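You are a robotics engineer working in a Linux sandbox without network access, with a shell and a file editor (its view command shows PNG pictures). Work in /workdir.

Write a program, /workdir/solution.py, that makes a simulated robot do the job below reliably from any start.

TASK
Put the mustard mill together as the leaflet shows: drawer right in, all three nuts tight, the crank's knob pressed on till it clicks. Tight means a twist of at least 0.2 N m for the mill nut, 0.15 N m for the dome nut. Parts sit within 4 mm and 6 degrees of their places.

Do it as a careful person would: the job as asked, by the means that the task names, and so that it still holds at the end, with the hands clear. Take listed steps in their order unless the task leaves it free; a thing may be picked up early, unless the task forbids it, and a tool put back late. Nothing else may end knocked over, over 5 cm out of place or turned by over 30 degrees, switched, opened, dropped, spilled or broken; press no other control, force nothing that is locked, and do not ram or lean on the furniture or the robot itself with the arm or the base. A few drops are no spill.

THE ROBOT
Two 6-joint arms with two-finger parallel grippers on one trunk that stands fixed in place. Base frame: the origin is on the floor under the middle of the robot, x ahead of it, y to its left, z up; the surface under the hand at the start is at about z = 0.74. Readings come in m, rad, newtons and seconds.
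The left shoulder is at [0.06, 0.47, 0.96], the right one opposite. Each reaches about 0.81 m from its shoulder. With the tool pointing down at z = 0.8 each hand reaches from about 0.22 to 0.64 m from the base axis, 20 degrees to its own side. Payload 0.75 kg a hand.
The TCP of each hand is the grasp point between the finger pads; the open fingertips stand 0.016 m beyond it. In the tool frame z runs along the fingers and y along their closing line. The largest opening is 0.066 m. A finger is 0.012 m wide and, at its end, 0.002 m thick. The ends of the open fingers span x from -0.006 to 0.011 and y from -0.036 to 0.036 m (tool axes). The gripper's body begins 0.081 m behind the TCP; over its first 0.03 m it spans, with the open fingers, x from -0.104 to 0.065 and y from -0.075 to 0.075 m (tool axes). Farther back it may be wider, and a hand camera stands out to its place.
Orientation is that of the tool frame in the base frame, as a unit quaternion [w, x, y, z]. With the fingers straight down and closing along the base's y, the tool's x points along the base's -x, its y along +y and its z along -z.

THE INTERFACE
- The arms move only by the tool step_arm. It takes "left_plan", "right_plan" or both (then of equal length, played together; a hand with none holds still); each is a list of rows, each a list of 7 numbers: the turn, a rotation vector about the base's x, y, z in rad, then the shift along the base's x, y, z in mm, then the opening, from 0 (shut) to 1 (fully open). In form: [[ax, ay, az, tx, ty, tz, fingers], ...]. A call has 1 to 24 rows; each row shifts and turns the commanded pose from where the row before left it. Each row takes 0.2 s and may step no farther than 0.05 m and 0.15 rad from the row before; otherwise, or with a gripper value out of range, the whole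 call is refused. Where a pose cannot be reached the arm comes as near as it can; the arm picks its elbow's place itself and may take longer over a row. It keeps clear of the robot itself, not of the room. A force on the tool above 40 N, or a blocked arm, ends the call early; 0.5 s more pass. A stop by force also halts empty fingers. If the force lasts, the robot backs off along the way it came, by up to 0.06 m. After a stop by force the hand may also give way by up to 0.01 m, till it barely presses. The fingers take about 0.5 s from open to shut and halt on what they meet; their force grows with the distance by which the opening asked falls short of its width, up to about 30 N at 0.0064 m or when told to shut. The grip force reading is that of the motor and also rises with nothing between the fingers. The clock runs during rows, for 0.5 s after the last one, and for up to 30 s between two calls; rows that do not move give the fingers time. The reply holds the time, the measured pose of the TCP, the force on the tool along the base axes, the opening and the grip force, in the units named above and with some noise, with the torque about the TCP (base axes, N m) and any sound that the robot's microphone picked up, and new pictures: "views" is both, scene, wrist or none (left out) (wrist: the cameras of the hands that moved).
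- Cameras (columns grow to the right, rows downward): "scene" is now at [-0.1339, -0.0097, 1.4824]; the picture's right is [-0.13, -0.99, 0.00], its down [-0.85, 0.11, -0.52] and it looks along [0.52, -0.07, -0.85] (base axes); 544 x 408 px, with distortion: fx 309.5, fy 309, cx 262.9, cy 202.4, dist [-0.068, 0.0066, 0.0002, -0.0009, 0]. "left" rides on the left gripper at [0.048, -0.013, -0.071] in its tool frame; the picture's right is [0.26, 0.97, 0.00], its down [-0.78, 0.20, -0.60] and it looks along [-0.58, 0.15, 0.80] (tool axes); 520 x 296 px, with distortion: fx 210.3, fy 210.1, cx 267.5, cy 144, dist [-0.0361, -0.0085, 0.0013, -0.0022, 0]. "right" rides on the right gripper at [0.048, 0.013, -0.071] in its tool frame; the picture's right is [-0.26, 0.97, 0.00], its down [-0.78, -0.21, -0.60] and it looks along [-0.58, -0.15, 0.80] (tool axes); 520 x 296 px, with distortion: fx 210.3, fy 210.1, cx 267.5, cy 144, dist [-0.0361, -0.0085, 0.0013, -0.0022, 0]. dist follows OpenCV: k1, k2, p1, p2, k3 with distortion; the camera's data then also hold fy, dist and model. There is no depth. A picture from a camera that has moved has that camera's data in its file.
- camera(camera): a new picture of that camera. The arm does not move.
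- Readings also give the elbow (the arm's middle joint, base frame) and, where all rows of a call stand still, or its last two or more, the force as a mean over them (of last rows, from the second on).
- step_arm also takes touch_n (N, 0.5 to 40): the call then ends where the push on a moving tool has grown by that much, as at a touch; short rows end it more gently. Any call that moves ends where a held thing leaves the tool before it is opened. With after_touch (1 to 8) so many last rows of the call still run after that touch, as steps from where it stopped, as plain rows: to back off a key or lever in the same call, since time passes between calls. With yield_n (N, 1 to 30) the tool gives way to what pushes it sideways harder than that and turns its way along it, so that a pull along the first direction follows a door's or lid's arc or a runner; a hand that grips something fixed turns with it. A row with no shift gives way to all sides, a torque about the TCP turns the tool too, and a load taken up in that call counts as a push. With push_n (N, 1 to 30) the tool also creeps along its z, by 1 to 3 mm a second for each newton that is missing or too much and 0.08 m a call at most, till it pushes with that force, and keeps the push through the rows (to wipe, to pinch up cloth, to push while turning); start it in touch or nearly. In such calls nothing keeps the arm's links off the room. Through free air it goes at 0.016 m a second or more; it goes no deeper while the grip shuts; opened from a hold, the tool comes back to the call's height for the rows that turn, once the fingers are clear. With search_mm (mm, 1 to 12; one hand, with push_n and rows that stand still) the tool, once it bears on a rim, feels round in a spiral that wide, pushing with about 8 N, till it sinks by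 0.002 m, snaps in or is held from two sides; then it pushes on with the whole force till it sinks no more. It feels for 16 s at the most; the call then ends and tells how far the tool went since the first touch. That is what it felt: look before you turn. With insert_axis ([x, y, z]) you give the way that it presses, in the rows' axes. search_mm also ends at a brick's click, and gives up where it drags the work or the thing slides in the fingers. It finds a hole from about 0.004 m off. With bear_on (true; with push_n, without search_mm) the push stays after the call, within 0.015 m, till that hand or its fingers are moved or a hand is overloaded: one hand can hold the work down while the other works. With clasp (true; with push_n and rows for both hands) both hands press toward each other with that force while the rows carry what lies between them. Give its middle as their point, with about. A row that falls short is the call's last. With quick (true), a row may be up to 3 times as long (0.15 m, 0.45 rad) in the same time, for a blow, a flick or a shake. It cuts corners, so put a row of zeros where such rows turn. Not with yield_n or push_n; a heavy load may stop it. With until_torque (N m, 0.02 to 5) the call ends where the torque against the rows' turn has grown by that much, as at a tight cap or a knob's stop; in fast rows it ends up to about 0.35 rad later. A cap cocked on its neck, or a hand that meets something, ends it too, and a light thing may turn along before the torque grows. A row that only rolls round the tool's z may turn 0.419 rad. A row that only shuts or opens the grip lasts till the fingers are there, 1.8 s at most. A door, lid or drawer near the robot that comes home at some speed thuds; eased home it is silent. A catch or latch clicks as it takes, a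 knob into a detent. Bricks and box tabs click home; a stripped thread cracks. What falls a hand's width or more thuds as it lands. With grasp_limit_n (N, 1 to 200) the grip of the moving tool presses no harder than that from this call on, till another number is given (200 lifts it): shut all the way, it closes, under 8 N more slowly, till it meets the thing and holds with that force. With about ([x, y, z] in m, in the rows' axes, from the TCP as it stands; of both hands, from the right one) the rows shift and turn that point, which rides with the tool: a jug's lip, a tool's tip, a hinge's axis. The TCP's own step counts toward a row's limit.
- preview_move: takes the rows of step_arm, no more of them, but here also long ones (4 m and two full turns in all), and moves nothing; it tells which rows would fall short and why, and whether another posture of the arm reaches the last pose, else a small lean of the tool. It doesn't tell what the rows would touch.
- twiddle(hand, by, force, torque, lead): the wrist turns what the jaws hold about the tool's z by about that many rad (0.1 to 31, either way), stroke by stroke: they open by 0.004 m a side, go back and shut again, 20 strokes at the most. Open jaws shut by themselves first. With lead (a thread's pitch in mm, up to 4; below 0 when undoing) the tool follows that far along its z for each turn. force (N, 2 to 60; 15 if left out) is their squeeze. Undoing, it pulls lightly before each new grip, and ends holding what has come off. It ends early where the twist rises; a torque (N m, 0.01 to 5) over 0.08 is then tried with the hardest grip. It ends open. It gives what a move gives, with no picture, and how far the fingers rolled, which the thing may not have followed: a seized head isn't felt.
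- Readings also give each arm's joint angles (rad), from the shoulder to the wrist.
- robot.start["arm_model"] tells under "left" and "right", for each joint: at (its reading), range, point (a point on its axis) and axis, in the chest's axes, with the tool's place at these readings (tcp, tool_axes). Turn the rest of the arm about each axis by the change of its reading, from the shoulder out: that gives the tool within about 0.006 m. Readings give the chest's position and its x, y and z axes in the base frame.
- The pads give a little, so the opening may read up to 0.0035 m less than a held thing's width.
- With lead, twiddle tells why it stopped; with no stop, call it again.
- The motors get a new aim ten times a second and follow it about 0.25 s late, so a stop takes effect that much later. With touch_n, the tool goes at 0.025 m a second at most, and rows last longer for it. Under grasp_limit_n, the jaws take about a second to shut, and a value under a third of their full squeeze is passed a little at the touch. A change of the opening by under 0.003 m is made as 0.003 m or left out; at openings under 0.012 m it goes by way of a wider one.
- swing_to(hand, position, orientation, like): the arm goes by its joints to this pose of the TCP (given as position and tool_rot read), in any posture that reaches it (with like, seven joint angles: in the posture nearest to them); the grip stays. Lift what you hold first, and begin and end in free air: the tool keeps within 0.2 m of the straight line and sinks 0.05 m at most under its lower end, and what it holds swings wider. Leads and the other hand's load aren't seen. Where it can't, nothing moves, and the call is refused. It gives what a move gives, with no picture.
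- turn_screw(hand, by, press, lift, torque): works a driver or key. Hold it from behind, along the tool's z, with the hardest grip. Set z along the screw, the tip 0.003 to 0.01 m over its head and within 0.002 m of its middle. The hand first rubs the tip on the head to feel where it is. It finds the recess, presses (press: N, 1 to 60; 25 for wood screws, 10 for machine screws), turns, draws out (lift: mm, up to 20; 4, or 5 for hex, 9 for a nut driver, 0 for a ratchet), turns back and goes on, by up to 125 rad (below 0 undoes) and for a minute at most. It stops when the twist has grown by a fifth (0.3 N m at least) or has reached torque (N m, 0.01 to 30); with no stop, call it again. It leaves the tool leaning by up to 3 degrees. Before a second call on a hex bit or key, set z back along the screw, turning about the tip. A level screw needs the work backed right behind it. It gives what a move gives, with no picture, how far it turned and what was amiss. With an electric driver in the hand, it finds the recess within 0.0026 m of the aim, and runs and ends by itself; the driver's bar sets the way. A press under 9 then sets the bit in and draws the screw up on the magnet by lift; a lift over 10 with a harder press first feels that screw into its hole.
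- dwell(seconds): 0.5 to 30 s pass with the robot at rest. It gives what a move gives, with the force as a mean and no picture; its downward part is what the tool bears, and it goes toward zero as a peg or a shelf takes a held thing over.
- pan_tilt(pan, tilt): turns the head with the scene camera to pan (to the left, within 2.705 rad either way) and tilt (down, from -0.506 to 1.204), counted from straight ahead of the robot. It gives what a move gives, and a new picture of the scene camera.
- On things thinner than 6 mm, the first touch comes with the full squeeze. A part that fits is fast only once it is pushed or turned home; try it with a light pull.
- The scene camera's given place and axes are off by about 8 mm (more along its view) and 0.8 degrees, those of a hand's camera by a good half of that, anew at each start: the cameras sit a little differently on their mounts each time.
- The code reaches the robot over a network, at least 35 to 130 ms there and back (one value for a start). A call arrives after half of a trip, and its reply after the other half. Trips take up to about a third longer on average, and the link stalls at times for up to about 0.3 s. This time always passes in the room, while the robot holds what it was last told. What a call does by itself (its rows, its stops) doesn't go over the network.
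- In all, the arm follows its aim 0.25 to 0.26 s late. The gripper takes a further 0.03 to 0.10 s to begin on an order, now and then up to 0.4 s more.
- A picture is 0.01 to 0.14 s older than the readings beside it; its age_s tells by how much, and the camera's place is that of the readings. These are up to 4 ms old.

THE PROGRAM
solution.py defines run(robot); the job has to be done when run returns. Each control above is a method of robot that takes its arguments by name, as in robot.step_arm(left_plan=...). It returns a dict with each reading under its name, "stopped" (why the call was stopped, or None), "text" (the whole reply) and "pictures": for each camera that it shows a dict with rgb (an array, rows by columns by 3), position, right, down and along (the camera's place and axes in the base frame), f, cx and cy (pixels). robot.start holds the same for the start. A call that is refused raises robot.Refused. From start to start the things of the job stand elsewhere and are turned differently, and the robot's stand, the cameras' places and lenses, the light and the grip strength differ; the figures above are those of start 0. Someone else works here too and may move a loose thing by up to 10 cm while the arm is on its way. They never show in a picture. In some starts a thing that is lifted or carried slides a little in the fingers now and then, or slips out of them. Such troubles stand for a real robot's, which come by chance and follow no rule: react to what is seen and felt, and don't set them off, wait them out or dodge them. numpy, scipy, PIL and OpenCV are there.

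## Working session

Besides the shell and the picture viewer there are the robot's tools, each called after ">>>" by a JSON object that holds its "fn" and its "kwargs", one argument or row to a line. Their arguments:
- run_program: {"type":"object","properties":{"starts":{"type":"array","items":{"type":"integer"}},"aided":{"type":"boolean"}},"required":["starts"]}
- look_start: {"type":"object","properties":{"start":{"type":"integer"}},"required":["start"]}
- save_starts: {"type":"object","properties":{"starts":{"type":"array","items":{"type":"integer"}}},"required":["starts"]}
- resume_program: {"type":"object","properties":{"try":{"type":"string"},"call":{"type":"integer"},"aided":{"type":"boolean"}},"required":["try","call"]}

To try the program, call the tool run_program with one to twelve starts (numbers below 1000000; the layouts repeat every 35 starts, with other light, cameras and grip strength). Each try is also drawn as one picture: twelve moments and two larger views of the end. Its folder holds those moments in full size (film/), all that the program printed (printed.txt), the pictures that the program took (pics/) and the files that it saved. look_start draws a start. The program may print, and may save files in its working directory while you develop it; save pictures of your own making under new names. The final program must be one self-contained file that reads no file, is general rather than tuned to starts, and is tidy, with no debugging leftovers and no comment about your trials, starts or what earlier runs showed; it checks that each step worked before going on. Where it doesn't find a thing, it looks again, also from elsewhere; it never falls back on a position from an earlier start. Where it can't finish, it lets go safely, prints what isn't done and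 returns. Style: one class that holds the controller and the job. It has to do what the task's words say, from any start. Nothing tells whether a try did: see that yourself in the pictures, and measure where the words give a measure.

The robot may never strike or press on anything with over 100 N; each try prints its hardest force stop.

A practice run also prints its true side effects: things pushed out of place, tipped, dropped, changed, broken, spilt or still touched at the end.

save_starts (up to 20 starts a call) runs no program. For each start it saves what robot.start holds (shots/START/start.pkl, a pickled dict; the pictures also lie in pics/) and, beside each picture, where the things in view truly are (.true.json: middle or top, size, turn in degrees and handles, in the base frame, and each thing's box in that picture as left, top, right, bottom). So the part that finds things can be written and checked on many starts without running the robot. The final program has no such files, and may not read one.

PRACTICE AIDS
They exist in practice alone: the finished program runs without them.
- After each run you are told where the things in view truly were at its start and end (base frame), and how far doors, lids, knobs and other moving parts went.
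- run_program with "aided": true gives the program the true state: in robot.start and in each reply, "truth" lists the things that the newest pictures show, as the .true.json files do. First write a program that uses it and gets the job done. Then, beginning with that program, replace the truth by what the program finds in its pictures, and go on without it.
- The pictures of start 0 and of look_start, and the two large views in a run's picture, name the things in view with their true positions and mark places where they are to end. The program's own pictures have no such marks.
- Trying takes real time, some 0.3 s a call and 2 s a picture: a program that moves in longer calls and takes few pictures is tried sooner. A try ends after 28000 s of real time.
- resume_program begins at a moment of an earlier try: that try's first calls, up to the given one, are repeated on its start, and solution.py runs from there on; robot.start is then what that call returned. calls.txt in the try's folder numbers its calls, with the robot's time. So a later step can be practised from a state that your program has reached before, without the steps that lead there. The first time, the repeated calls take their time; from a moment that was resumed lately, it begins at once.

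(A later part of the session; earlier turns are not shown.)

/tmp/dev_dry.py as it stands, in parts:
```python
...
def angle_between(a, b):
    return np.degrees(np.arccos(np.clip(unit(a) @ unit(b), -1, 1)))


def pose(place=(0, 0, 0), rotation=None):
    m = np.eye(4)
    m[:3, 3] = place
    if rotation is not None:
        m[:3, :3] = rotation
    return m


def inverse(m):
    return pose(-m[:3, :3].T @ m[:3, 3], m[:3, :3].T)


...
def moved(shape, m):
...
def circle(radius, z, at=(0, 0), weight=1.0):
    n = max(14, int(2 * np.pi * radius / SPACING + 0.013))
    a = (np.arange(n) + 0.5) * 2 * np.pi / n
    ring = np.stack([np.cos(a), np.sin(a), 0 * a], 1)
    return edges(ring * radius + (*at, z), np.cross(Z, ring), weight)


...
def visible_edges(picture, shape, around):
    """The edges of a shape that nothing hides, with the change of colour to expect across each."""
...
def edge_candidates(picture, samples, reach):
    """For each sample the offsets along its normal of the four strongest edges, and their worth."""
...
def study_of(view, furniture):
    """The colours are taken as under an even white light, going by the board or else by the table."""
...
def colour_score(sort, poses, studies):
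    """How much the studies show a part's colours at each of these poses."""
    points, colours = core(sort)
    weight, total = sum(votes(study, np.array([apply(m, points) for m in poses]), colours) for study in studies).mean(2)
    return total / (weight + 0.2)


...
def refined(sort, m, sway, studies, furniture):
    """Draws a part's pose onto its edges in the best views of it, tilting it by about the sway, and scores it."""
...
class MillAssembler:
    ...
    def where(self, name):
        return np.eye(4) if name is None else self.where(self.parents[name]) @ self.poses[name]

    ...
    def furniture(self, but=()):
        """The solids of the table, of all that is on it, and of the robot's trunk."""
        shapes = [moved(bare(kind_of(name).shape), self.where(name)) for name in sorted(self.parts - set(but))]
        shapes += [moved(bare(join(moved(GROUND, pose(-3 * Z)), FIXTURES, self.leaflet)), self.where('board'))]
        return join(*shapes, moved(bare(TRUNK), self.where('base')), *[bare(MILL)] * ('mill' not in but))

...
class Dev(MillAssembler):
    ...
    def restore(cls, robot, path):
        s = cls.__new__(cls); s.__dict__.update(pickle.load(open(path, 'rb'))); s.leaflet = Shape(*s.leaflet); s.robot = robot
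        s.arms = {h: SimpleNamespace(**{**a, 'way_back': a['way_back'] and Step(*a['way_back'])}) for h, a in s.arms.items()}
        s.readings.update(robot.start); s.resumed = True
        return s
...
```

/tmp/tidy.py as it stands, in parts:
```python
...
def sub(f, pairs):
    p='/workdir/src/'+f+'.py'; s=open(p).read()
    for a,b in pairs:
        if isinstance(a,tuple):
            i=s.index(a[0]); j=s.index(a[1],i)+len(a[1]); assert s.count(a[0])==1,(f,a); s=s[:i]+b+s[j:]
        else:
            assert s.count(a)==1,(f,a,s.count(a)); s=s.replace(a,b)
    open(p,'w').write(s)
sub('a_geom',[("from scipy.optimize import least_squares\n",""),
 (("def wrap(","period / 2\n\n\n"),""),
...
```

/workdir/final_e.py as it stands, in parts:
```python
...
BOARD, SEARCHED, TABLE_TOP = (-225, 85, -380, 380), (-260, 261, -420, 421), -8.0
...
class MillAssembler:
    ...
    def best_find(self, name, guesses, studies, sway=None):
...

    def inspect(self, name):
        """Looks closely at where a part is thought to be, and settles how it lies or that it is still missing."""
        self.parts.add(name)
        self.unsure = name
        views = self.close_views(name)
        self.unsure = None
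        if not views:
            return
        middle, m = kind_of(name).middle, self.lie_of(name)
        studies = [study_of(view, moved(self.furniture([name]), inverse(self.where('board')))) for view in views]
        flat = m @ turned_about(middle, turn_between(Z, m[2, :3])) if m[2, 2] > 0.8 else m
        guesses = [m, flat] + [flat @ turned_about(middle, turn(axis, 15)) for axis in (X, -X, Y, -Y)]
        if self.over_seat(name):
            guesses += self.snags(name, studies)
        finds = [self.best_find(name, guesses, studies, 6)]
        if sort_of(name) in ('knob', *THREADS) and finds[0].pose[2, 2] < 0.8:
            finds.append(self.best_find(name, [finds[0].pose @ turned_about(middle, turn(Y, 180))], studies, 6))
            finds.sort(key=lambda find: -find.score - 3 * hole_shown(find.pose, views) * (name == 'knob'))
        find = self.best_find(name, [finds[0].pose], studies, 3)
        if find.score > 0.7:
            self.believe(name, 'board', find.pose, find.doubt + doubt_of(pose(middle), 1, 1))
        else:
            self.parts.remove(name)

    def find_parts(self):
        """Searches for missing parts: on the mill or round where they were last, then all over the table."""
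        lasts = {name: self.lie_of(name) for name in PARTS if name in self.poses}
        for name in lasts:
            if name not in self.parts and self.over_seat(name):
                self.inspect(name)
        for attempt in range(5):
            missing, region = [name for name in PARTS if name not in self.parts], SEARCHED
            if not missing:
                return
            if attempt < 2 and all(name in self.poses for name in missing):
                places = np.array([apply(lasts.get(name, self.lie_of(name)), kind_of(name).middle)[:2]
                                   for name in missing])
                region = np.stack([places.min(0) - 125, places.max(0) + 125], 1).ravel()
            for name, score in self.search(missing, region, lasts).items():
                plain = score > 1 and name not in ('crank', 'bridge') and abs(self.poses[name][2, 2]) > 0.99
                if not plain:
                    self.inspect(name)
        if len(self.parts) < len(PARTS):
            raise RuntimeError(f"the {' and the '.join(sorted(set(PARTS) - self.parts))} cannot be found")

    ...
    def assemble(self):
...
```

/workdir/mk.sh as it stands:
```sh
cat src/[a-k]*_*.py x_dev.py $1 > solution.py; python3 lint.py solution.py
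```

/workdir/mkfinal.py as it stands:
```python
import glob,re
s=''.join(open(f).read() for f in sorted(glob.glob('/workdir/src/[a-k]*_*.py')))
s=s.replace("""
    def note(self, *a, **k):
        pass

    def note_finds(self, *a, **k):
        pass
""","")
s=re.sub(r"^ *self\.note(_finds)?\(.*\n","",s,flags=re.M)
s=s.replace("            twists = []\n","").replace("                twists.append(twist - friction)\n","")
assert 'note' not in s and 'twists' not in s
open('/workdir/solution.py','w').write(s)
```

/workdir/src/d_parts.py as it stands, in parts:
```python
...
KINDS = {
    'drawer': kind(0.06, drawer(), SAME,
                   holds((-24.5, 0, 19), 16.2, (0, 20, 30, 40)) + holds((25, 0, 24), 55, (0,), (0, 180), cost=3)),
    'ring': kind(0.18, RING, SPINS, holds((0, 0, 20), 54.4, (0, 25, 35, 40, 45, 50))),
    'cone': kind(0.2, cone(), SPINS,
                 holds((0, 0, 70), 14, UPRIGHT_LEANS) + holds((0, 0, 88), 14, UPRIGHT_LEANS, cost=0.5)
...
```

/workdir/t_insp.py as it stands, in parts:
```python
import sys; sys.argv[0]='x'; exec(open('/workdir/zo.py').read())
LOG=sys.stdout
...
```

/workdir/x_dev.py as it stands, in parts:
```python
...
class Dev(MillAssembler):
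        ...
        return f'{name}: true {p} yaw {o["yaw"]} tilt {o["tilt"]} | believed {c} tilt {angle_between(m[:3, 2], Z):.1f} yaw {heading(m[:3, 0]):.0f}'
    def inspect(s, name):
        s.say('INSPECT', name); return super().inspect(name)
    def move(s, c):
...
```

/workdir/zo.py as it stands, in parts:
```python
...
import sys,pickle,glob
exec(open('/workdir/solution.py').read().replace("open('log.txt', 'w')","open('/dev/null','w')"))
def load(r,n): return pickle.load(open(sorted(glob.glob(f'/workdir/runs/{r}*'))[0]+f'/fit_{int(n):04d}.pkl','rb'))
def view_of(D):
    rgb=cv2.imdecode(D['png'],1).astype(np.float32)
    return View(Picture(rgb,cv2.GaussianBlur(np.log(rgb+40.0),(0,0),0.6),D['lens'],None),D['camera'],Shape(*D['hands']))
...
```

View /workdir/pics/m.png

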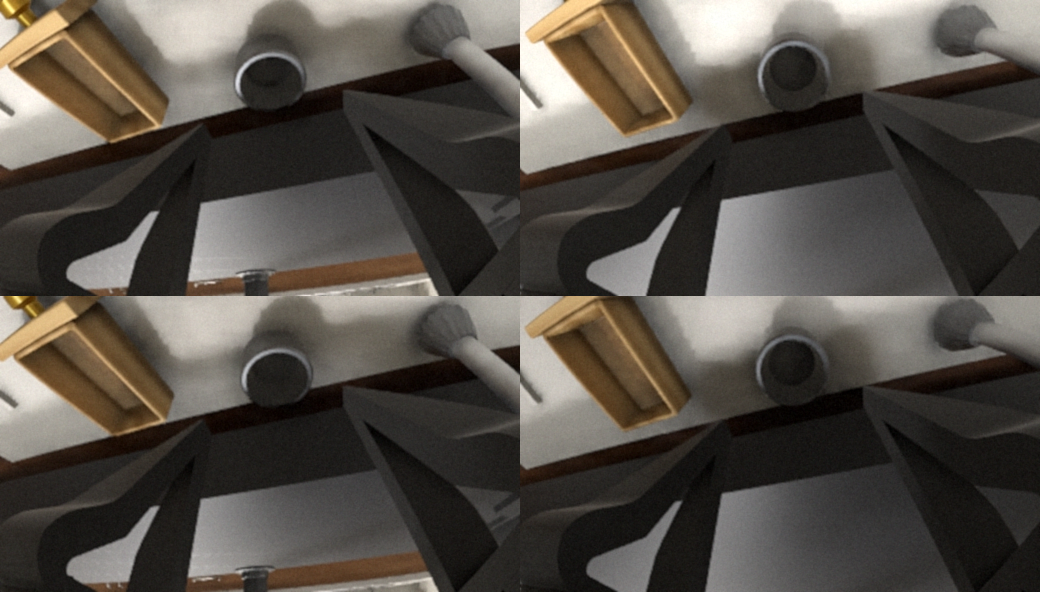

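```bash
cd /workdir; cat zo.py | head -20; sed -n 158,196p src/e_belief.py; grep -n "def ring" -A8 src/d_parts.py; grep -n "'ring'" src/*.py; grep -n "tried" src/*.py; cat > t_ring.py <<'E'
import sys; sys.argv[0]='x'; exec(open('/workdir/zo.py').read().replace('/workdir/solution.py','/tmp/dev_dry.py').replace("'solution.py'","'/tmp/dev_dry.py'"))
LOG=sys.stdout
class R: start={}
r='060_start230'
s=Dev.restore(R,f'runs/{r}/ck_mill.pkl'); ims=[]
for c in (92,94,119,121):
    d=load(r,c); v=view_of(d)
    fur=moved(s.furniture(['ring']),inverse(s.where('board')))
    st=study_of(v,fur)
    m=inverse(d['board'])@d['parts']['ring']
    for sway in (0.5,3,6):
        f=refined('ring',m,sway,[st],fur); cs=colour_score('ring',[f.pose],[st])[0]
        print(c,sway,f'score {f.score:.2f} colour {cs:.2f} tilt {angle_between(f.pose[:3,2],Z):.1f}',f.pose[:3,3])
    sm=visible_edges(v.picture,moved(KINDS['ring'].shape,inverse(v.camera)@f.pose),[])
    im=cv2.resize((255*(v.picture.rgb[10:130,205:345,::-1]/255.)**.6).astype(np.uint8),None,fx=4,fy=4,interpolation=cv2.INTER_CUBIC)
    pl,w=edge_candidates(v.picture,sm,2); g=(np.minimum(2*w,1)*np.exp(-.5*(pl/.8)**2)).max(1)
    for p,q in zip(sm.pixels,g): cv2.circle(im,(int((p[0]-205+.5)*4),int((p[1]-10+.5)*4)),2,(0,int(255*q),int(255*(1-q))),-1)
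    ims.append(im)
cv2.imwrite('pics/m.png',np.vstack([np.hstack(ims[:2]),np.hstack(ims[2:])]))
E
python3 t_ring.py
```

```text
# usage: zo.py part halfsize run:call ...   zoomed crops round a believed part
import sys,pickle,glob
exec(open('/workdir/solution.py').read().replace("open('log.txt', 'w')","open('/dev/null','w')"))
def load(r,n): return pickle.load(open(sorted(glob.glob(f'/workdir/runs/{r}*'))[0]+f'/fit_{int(n):04d}.pkl','rb'))
def view_of(D):
    rgb=cv2.imdecode(D['png'],1).astype(np.float32)
    return View(Picture(rgb,cv2.GaussianBlur(np.log(rgb+40.0),(0,0),0.6),D['lens'],None),D['camera'],Shape(*D['hands']))
if __name__=='__main__' and sys.argv[0].endswith('zo.py'):
    name,h=sys.argv[1],int(sys.argv[2]); ims=[]
    for a in sys.argv[3:]:
        if ':' in a: r,a=a.split(':')
        D=load(r,a); v=view_of(D); c=project(D['lens'],apply(inverse(D['board']@v.camera)@D['parts'][name],kind_of(name).middle))
        im=cv2.getRectSubPix(v.picture.rgb.astype(np.uint8),(2*h,2*h),tuple(map(float,c)))[::-1,::-1,::-1]
        im=cv2.resize(im,(260,260),interpolation=cv2.INTER_CUBIC); cv2.putText(im,f'{r[-7:]}:{a}',(3,12),0,.4,(255,0,0)); ims.append(im)
    ims+=[0*ims[0]]*(-len(ims)%4); cv2.imwrite('/workdir/pics/m.png',np.vstack([np.hstack(ims[i:i+4]) for i in range(0,len(ims),4)]))
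    def scenery(self, camera, but):
        """The solids that may hide or back a thing, in the camera's frame."""
        return [moved(join(self.furniture(but), self.hands_in_view(camera, but)),
                      inverse(self.where(camera + ' camera')))]

    def measure(self, camera, picture, name, but=()):
        """Fits a thing's shape to the picture; gives the fit and the change that it asks of the belief."""
        to_camera = inverse(self.where(camera + ' camera'))
        expected = to_camera @ self.where(name)
        slopes = adjoint(to_camera) @ (self.slopes(name) - self.slopes(camera + ' camera'))
        middle = kind_of(name).middle if name in self.parts else TOP * Z * (name == 'mill')
        doubt = slopes @ self.doubt @ slopes.T + doubt_of(expected @ pose(middle), 0.12, 0.2)
        found = fit(picture, self.shape_of(name, but), expected, doubt,
                    self.scenery(camera, [name, *self.members(name, but)]))
        gain = np.linalg.solve(doubt, slopes @ self.doubt).T
        return found, gain @ motion_of(found.view @ inverse(expected)), gain @ (doubt - found.doubt) @ gain.T

    def observe(self, camera, picture, name, but=()):
        """Corrects the belief by where the picture shows the thing; tells whether it does show it.

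        Where a held part or the mill is found better by taking it to have slipped, it has.
        """
        best = self.measure(camera, picture, name, but)
        held = self.parents[name] in HANDS
        if held or name == 'mill' and best[0].match < 0.65 and best[0].count >= 40:
            carry, kept = adjoint(inverse(self.poses[name])), self.doubt.copy()
            self.loosen(*((name, carry @ SLIPPED @ carry.T) if held else ('board', SHOVED)))
            slipped = self.measure(camera, picture, name, but)
            if slipped[0].match > max(best[0].match + 0.1, 0.45 if held else 0.6):
                best = slipped
            else:
                self.doubt = kept
        found, change, learned = best
        if found.match < 0.45 or found.count < 12:
            return False
        self.correct(change)
        self.doubt -= (learned + learned.T) / 2
        return True

src/d_parts.py:115:    'ring': kind(0.18, RING, SPINS, holds((0, 0, 20), 54.4, (0, 25, 35, 40, 45, 50))),
src/d_parts.py:147:    'ring': Step([pose(RECESS * Z)], Z, TOP - RECESS, (TOP - RECESS,)),
src/d_parts.py:158:PARTS = ('drawer', 'hopper', 'crank', 'bridge', 'ring', 'knob', 'mill nut 1', 'mill nut 2', 'cone', 'pillar 1',
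src/e_belief.py:48:        self.view, self.unsure, self.tried, self.sounds = None, None, Counter(), []
src/g_handle.py:35:                found[hand, number] = cost + hold.cost + 3 * self.tried[name, hand, number], twins[best]
src/g_handle.py:276:        self.tried[name, hand, carry.number] += 1
92 0.5 score 0.83 colour 0.45 tilt 0.6 [-188.9   20.9   -0.4]
92 3 score 0.76 colour 0.39 tilt 6.3 [-187.4   20.7    1. ]
92 6 score 0.80 colour 0.42 tilt 1.2 [-188.8   20.8    1. ]
94 0.5 score 0.62 colour 0.20 tilt 0.5 [-189.3   21.5   -0.8]
94 3 score 0.61 colour 0.19 tilt 1.3 [-189.2   21.8   -0.2]
94 6 score 0.60 colour 0.18 tilt 1.3 [-189.1   21.6   -0.1]
119 0.5 score 0.78 colour 0.43 tilt 0.6 [-188.7   20.7   -0.2]
119 3 score 0.78 colour 0.41 tilt 1.2 [-188.5   20.6    0.7]
119 6 score 0.76 colour 0.40 tilt 1.2 [-188.5   20.6    1.1]
121 0.5 score 0.60 colour 0.22 tilt 0.5 [-189.3   21.3   -0.8]
121 3 score 0.61 colour 0.23 tilt 1.6 [-189.    21.5   -0.5]
121 6 score 0.60 colour 0.22 tilt 1.6 [-189.    21.5   -0.4]
```

View /workdir/pics/m.png

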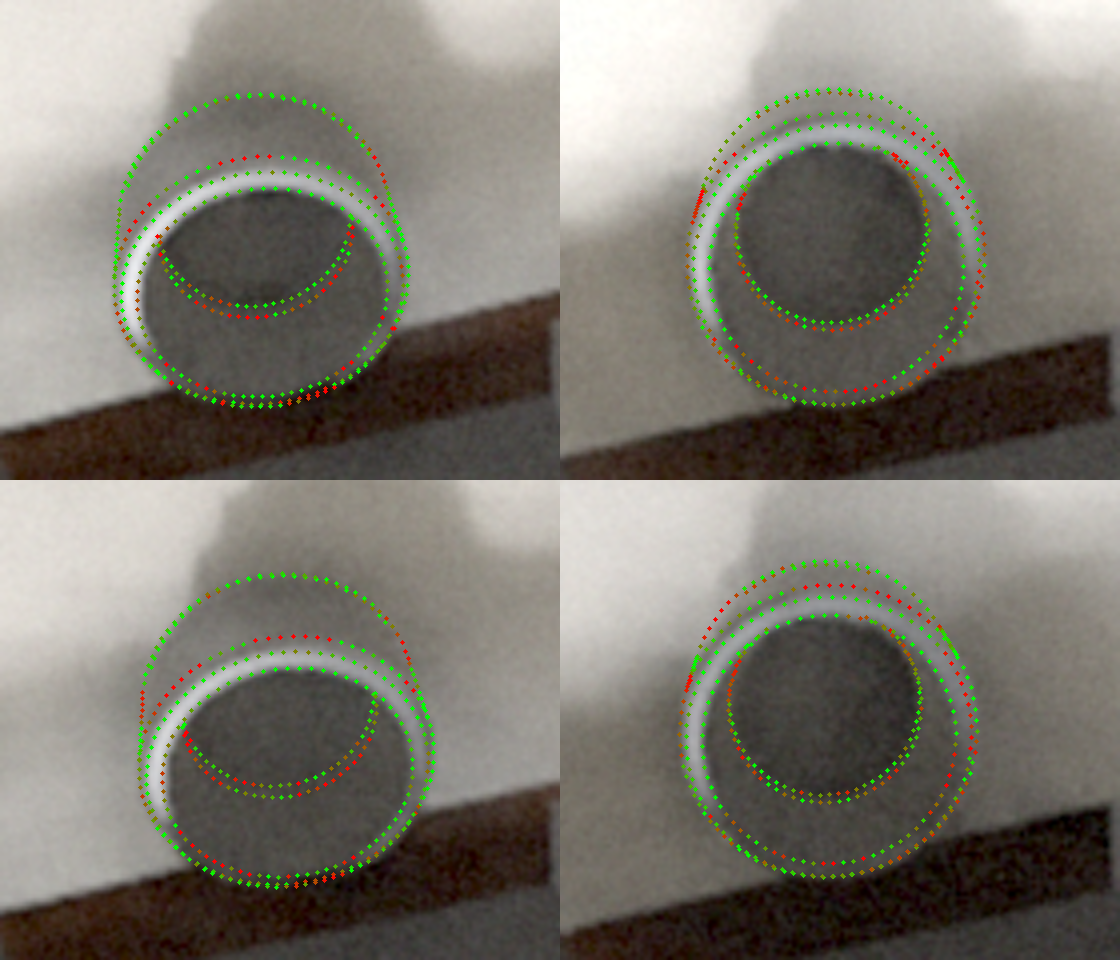

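```bash
cd /workdir; cat > /tmp/p20.py <<'E'
exec(open('/tmp/tidy.py').read().split("sub('a_geom'")[0])
sub('i_find',[
('''    def inspect(self, name):
        """Looks closely at where a part is thought to be, and settles how it lies or that it is still missing."""
''','''    def inspect(self, name, likely=False):
        """Looks closely at where a part is thought to be, and settles how it lies or that it is still missing.

        A likely part stays as it was found if it shows only faintly, as it does in the hand's own shadow.
        """
'''),
('''        find = self.best_find(name, [finds[0].pose], studies, 3)
''','''        find = max(finds[0], self.best_find(name, [finds[0].pose], studies, 3), key=lambda find: find.score)
'''),
('''        else:
            self.parts.remove(name)
''','''        elif find.score < 0.5 or not likely:
            self.parts.remove(name)
'''),
('''                if not plain:
                    self.inspect(name)
''','''                if not plain:
                    self.inspect(name, likely=score > 0.7 and region is SEARCHED)
'''),
])
E
python3 /tmp/p20.py; sed -i 's/def inspect(s, name):/def inspect(s, name, **k):/; s/return super().inspect(name)/return super().inspect(name, **k)/' x_dev.py
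cat > f11.py <<'E'
class Stop(BaseException): pass
class Short(Dev):
    def call(s, control, **k):
        if s.calls > 260 or 'cone' in s.done: raise Stop
        return super().call(control, **k)
def run(robot):
    s = Short(robot)
    try: s.assemble()
    except Stop: pass
    except Exception: traceback.print_exc(file=sys.stdout, limit=-3)
    print('calls', s.calls, s.done)
E
sh mk.sh f11.py | tail -3; diff -r old/src_v18 src
```

```text
diff -r old/src_v18/i_find.py src/i_find.py
120,121c120,124
<     def inspect(self, name):
<         """Looks closely at where a part is thought to be, and settles how it lies or that it is still missing."""
---
>     def inspect(self, name, likely=False):
>         """Looks closely at where a part is thought to be, and settles how it lies or that it is still missing.
> 
>         A likely part stays as it was found if it shows only faintly, as it does in the hand's own shadow.
>         """
139c142
<         find = self.best_find(name, [finds[0].pose], studies, 3)
---
>         find = max(finds[0], self.best_find(name, [finds[0].pose], studies, 3), key=lambda find: find.score)
142c145
<         else:
---
>         elif find.score < 0.5 or not likely:
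162c165
<                     self.inspect(name)
---
>                     self.inspect(name, likely=score > 0.7 and region is SEARCHED)
```

>>> {"fn": "run_program", "kwargs": {
  "starts": [230],
  "aided": true
}}

```text
start 230: the program ran to its end; ended at 595 s after 250 calls; force stops 0; side effects: none; picture: runs/061_start230/film.png
truly, at the start (base frame, m): mill drawer middle [0.271, -0.023, 0.766], turned 93.0 degrees; grinding ring middle [0.221, -0.146, 0.761], turned 176.0 degrees; grinding cone middle [0.221, -0.272, 0.809], turned 109.0 degrees; brass hopper middle [0.437, 0.014, 0.773], turned 166.0 degrees; black pillar middle [0.457, -0.348, 0.777], turned 69.0 degrees; black pillar middle [0.48, -0.429, 0.777], turned 65.0 degrees; mill bridge middle [0.36, 0.123, 0.76], turned -90.0 degrees; red crank middle [0.292, 0.18, 0.765], turned -109.0 degrees; mill nut middle [0.391, -0.395, 0.755], turned -111.0 degrees; mill nut middle [0.383, -0.48, 0.755], turned -140.0 degrees; dome nut middle [0.307, -0.401, 0.757], turned 99.0 degrees; crank knob middle [0.269, -0.494, 0.761], turned -26.0 degrees; mill body middle [0.382, -0.167, 0.821], turned -90.0 degrees; mill work board middle [0.34, -0.167, 0.752], turned -90.0 degrees; mustard mill leaflet middle [0.637, -0.126, 0.873], turned -87.0 degrees
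truly, at the end (base frame, m): mill drawer middle [0.386, -0.166, 0.778], turned -90.0 degrees; grinding ring middle [0.411, -0.166, 0.82], turned 8.0 degrees; grinding cone middle [0.411, -0.166, 0.86], turned 170.0 degrees; brass hopper middle [0.437, 0.014, 0.773], turned 166.0 degrees; black pillar middle [0.457, -0.348, 0.777], turned 69.0 degrees; black pillar middle [0.48, -0.429, 0.777], turned 66.0 degrees; mill bridge middle [0.36, 0.123, 0.76], turned -90.0 degrees; red crank middle [0.292, 0.18, 0.765], turned -109.0 degrees; mill nut middle [0.391, -0.395, 0.755], turned -111.0 degrees; mill nut middle [0.383, -0.48, 0.755], turned -140.0 degrees; dome nut middle [0.307, -0.401, 0.757], turned 99.0 degrees; crank knob middle [0.269, -0.494, 0.761], turned -25.0 degrees; mill body middle [0.382, -0.167, 0.821], turned -90.0 degrees; mill work board middle [0.34, -0.167, 0.752], turned -90.0 degrees; mustard mill leaflet middle [0.637, -0.126, 0.873], turned -87.0 degrees
Trouble: the ring is not where it was.
calls 250 ['drawer', 'ring', 'cone']
```

```bash
cd /workdir; cp final_e.py solution.py; grep -E "ring|PLAN|TROUBLE|MOVED|HOLE" runs/061_start230/log.txt | cut -c1-200 | head -60
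```

```text
[59 152s] FINDS ring 0.83 [-190   21   12] t0 y-2 | 0.32 [-212 -100   13] t0 y0 | 0.00 [-88  24  13] t0 y0 ||  true [-189.   21.   13.] yaw 176.0 tilt 0 
[59 152s] FINDS ring 0.84 [-190   21   12] t0 y-2 | 0.00 [-88  24  13] t0 y0 | 0.00 [-96 -28  13] t0 y0 ||  true [-189.   21.   13.] yaw 176.0 tilt 0 
[77 236s] HOLE [(np.float64(1.3038832449696174), np.float32(0.0)), (np.float64(1.156353339900122), np.float64(-0.148351442870387))]
[93 280s] INSPECT ring
[100 300s] FINDS ring 0.65 [-189   22   14] t1 y-4 ||  true [-189.   21.   13.] yaw 176.0 tilt 0 
[100 300s] FINDS ring 0.59 [-189   21   14] t6 y-7 ||  true [-189.   21.   13.] yaw 176.0 tilt 0 
[100 300s] PLAN ring right board [-134.2 -149.7    0. ] cost 24.8 pick az 162 lean 25 place az 135 lean 25
[102 307s] look r right 0.76/151 0.3mm 0.2d; mill 1.00/14 0.6mm 0.1d; board 0.96/22 0.2mm 0.1d; ring 0.57/291 1.3mm 1.0d
[105 310s] look r right 0.83/151 0.3mm 0.2d; mill 0.99/18 0.5mm 0.1d; board 0.99/20 0.2mm 0.1d; ring 0.52/315 0.3mm 1.4d
[110 315s] look r ring 0.54/293 0.1mm 0.1d; board 0.92/23 0.2mm 0.1d
[112 319s] look r ring 0.49/294 0.7mm 0.2d; mill 0.75/112 1.0mm 0.1d; board 0.95/22 0.0mm 0.0d
[117 325s] look r right 0.80/152 0.2mm 0.2d; mill 0.70/204 0.8mm 0.2d; board 0.97/23 0.1mm 0.1d; ring 0.59/285 1.7mm 2.6d
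[117 325s] MOVED ring: true [-135. -150.   13.] yaw 147.0 tilt 0 | believed [-136.8 -149.7   11.4] tilt 2.1 yaw 135 [-60.6 202.1]
[117 325s] PLAN drawer right mill [-50.3   0.   12.2] cost 2.6 pick az -163 lean 0 place az 0 lean 0
[153 382s] MOVED drawer: true [-24.   1.  30.] yaw -90.0 tilt 0 | believed [-24.    0.5  30.9] tilt 1.2 yaw -1 [0.  1.3]
[153 382s] PLAN ring right mill [ 0.   0.  59.3] cost 3.6 pick az 151 lean 38 place az 0 lean 40
[158 401s] look r right 0.83/151 0.3mm 0.2d; mill 0.75/215 1.3mm 0.1d; board 0.87/26 0.1mm 0.1d; ring! 0.26/212 3.5mm 0.4d
[158 401s] TROUBLE the ring is not where it was ['put_on:2067', 'move:2235', 'move:1639', 'pick:1531']
[187 483s] FINDS ring 0.89 [-174 -186   11] t1 y1 | -0.32 [-137 -150   11] t2 y135 ||  true [-173. -186.   13.] yaw 146.0 tilt 0 
[187 483s] FINDS ring 0.89 [-174 -186   11] t1 y1 | -0.32 [-137 -150   11] t2 y135 ||  true [-173. -186.   13.] yaw 146.0 tilt 0 
[187 483s] INSPECT ring
[192 502s] FINDS ring 0.84 [-173 -186   12] t3 y4 | 0.80 [-173 -188   13] t4 y1 ||  true [-173. -186.   13.] yaw 146.0 tilt 0 
[192 502s] FINDS ring 0.83 [-173 -186   12] t2 y3 ||  true [-173. -186.   13.] yaw 146.0 tilt 0 
[192 502s] PLAN ring right mill [ 0.   0.  59.3] cost 3.9 pick az 141 lean 33 place az 0 lean 35
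[194 511s] look r right 0.83/151 0.2mm 0.1d; mill 0.72/230 0.5mm 0.2d; board 0.94/17 0.1mm 0.1d; ring 0.55/247 0.9mm 0.6d
[196 513s] look r right 0.82/151 0.2mm 0.1d; mill 0.78/134 0.9mm 0.1d; board 0.97/16 0.0mm 0.0d; ring 0.52/259 0.6mm 0.5d
[202 519s] look r ring 0.64/227 0.6mm 0.5d; mill 0.73/204 1.0mm 0.1d
[207 537s] look l left 0.88/112 0.1mm 0.1d; mill 0.66/165 1.6mm 0.5d; board! 0.89/7 0.1mm 0.1d; ring 0.59/66 2.1mm 0.4d
[208 537s] look r ring 0.62/231 0.3mm 0.9d; mill 0.77/229 1.2mm 0.5d
[209 537s] look r ring 0.61/232 0.1mm 0.2d; mill 0.77/231 0.3mm 0.2d
[211 540s] look l left 0.92/100 0.0mm 0.1d; mill 0.70/141 0.6mm 0.4d; board! 0.88/7 0.1mm 0.1d; ring 0.60/65 0.3mm 0.2d
[214 543s] PASSED ring 7 calls 6
[218 547s] look l left 0.86/117 0.0mm 0.1d; mill 0.71/199 1.1mm 0.5d; board! 0.77/7 0.1mm 0.1d; ring 0.79/79 1.6mm 1.9d
[219 547s] look r right 0.91/149 0.2mm 0.1d; mill 0.78/236 0.7mm 0.3d; ring 0.62/202 1.6mm 1.4d
[219 547s] MOVED ring: true [ 1.  1. 72.] yaw 8.0 tilt 0 | believed [ 1.2  0.2 72.3] tilt 1.3 yaw -0 [0.3 1.4]
[219 547s] CHECKPOINT ring call 219 shots 70 cpu 105
[219 547s] PLAN cone right mill [ 0.   0.  51.2] cost 0.4 pick az 93 lean 1 place az 0 lean 0
[250 594s] MOVED cone: true [  1.   1. 112.] yaw 170.0 tilt 0 | believed [  0.5  -0.6 114. ] tilt 0.7 yaw 61 [1.3 1.5]
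[250 594s] PLAN hopper right mill [ 0.   0.  66.7] cost 0.7 pick az 27 lean 28 place az -13 lean 29
```

```bash
cd /workdir; python3 - <<'E'
import re,glob,collections,numpy as np
ok=collections.defaultdict(list); no=collections.defaultdict(list)
for f in sorted(glob.glob('runs/04[89]*/log.txt')+glob.glob('runs/0[56]*/log.txt')):
    for l in open(f):
        if ' look ' in l:
            for n,b,m,c in re.findall(r'(ring|cone|hopper|drawer|bridge)(!?) (\d\.\d+)/(\d+)',l):
                if int(c)>=25: (no if b else ok)[n].append(float(m))
for n in ok: print(n,len(ok[n]),sorted(ok[n])[:10],'rejected',sorted(no[n]))
E
python3 mkfinal.py; python3 lint.py solution.py 120 | grep -v "unused local"; cp solution.py final_f.py; cp -r src old/src_v19; diff final_e.py final_f.py; grep -nE "note\(|note_finds|truth|open\(" solution.py; md5sum solution.py
```

```text
drawer 368 [0.52, 0.53, 0.54, 0.54, 0.55, 0.55, 0.56, 0.56, 0.57, 0.57] rejected [0.22]
ring 338 [0.49, 0.5, 0.52, 0.52, 0.53, 0.53, 0.53, 0.54, 0.55, 0.55] rejected [0.06, 0.24, 0.26, 0.43, 0.44]
cone 390 [0.46, 0.51, 0.53, 0.54, 0.54, 0.54, 0.55, 0.55, 0.55, 0.56] rejected [0.42]
bridge 445 [0.6, 0.6, 0.61, 0.63, 0.63, 0.63, 0.64, 0.64, 0.64, 0.64] rejected []
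hopper 236 [0.56, 0.57, 0.57, 0.58, 0.59, 0.59, 0.59, 0.59, 0.6, 0.61] rejected []
unused globals []
unused attrs ['__init__', 'assemble']
long lines []
1964,1965c1964,1968
<     def inspect(self, name):
<         """Looks closely at where a part is thought to be, and settles how it lies or that it is still missing."""
---
>     def inspect(self, name, likely=False):
>         """Looks closely at where a part is thought to be, and settles how it lies or that it is still missing.
> 
>         A likely part stays as it was found if it shows only faintly, as it does in the hand's own shadow.
>         """
1982c1985
<         find = self.best_find(name, [finds[0].pose], studies, 3)
---
>         find = max(finds[0], self.best_find(name, [finds[0].pose], studies, 3), key=lambda find: find.score)
1985c1988
<         else:
---
>         elif find.score < 0.5 or not likely:
2005c2008
<                     self.inspect(name)
---
>                     self.inspect(name, likely=score > 0.7 and region is SEARCHED)
ac8e297e1a2d92acbf89829155e558f2  solution.py
```

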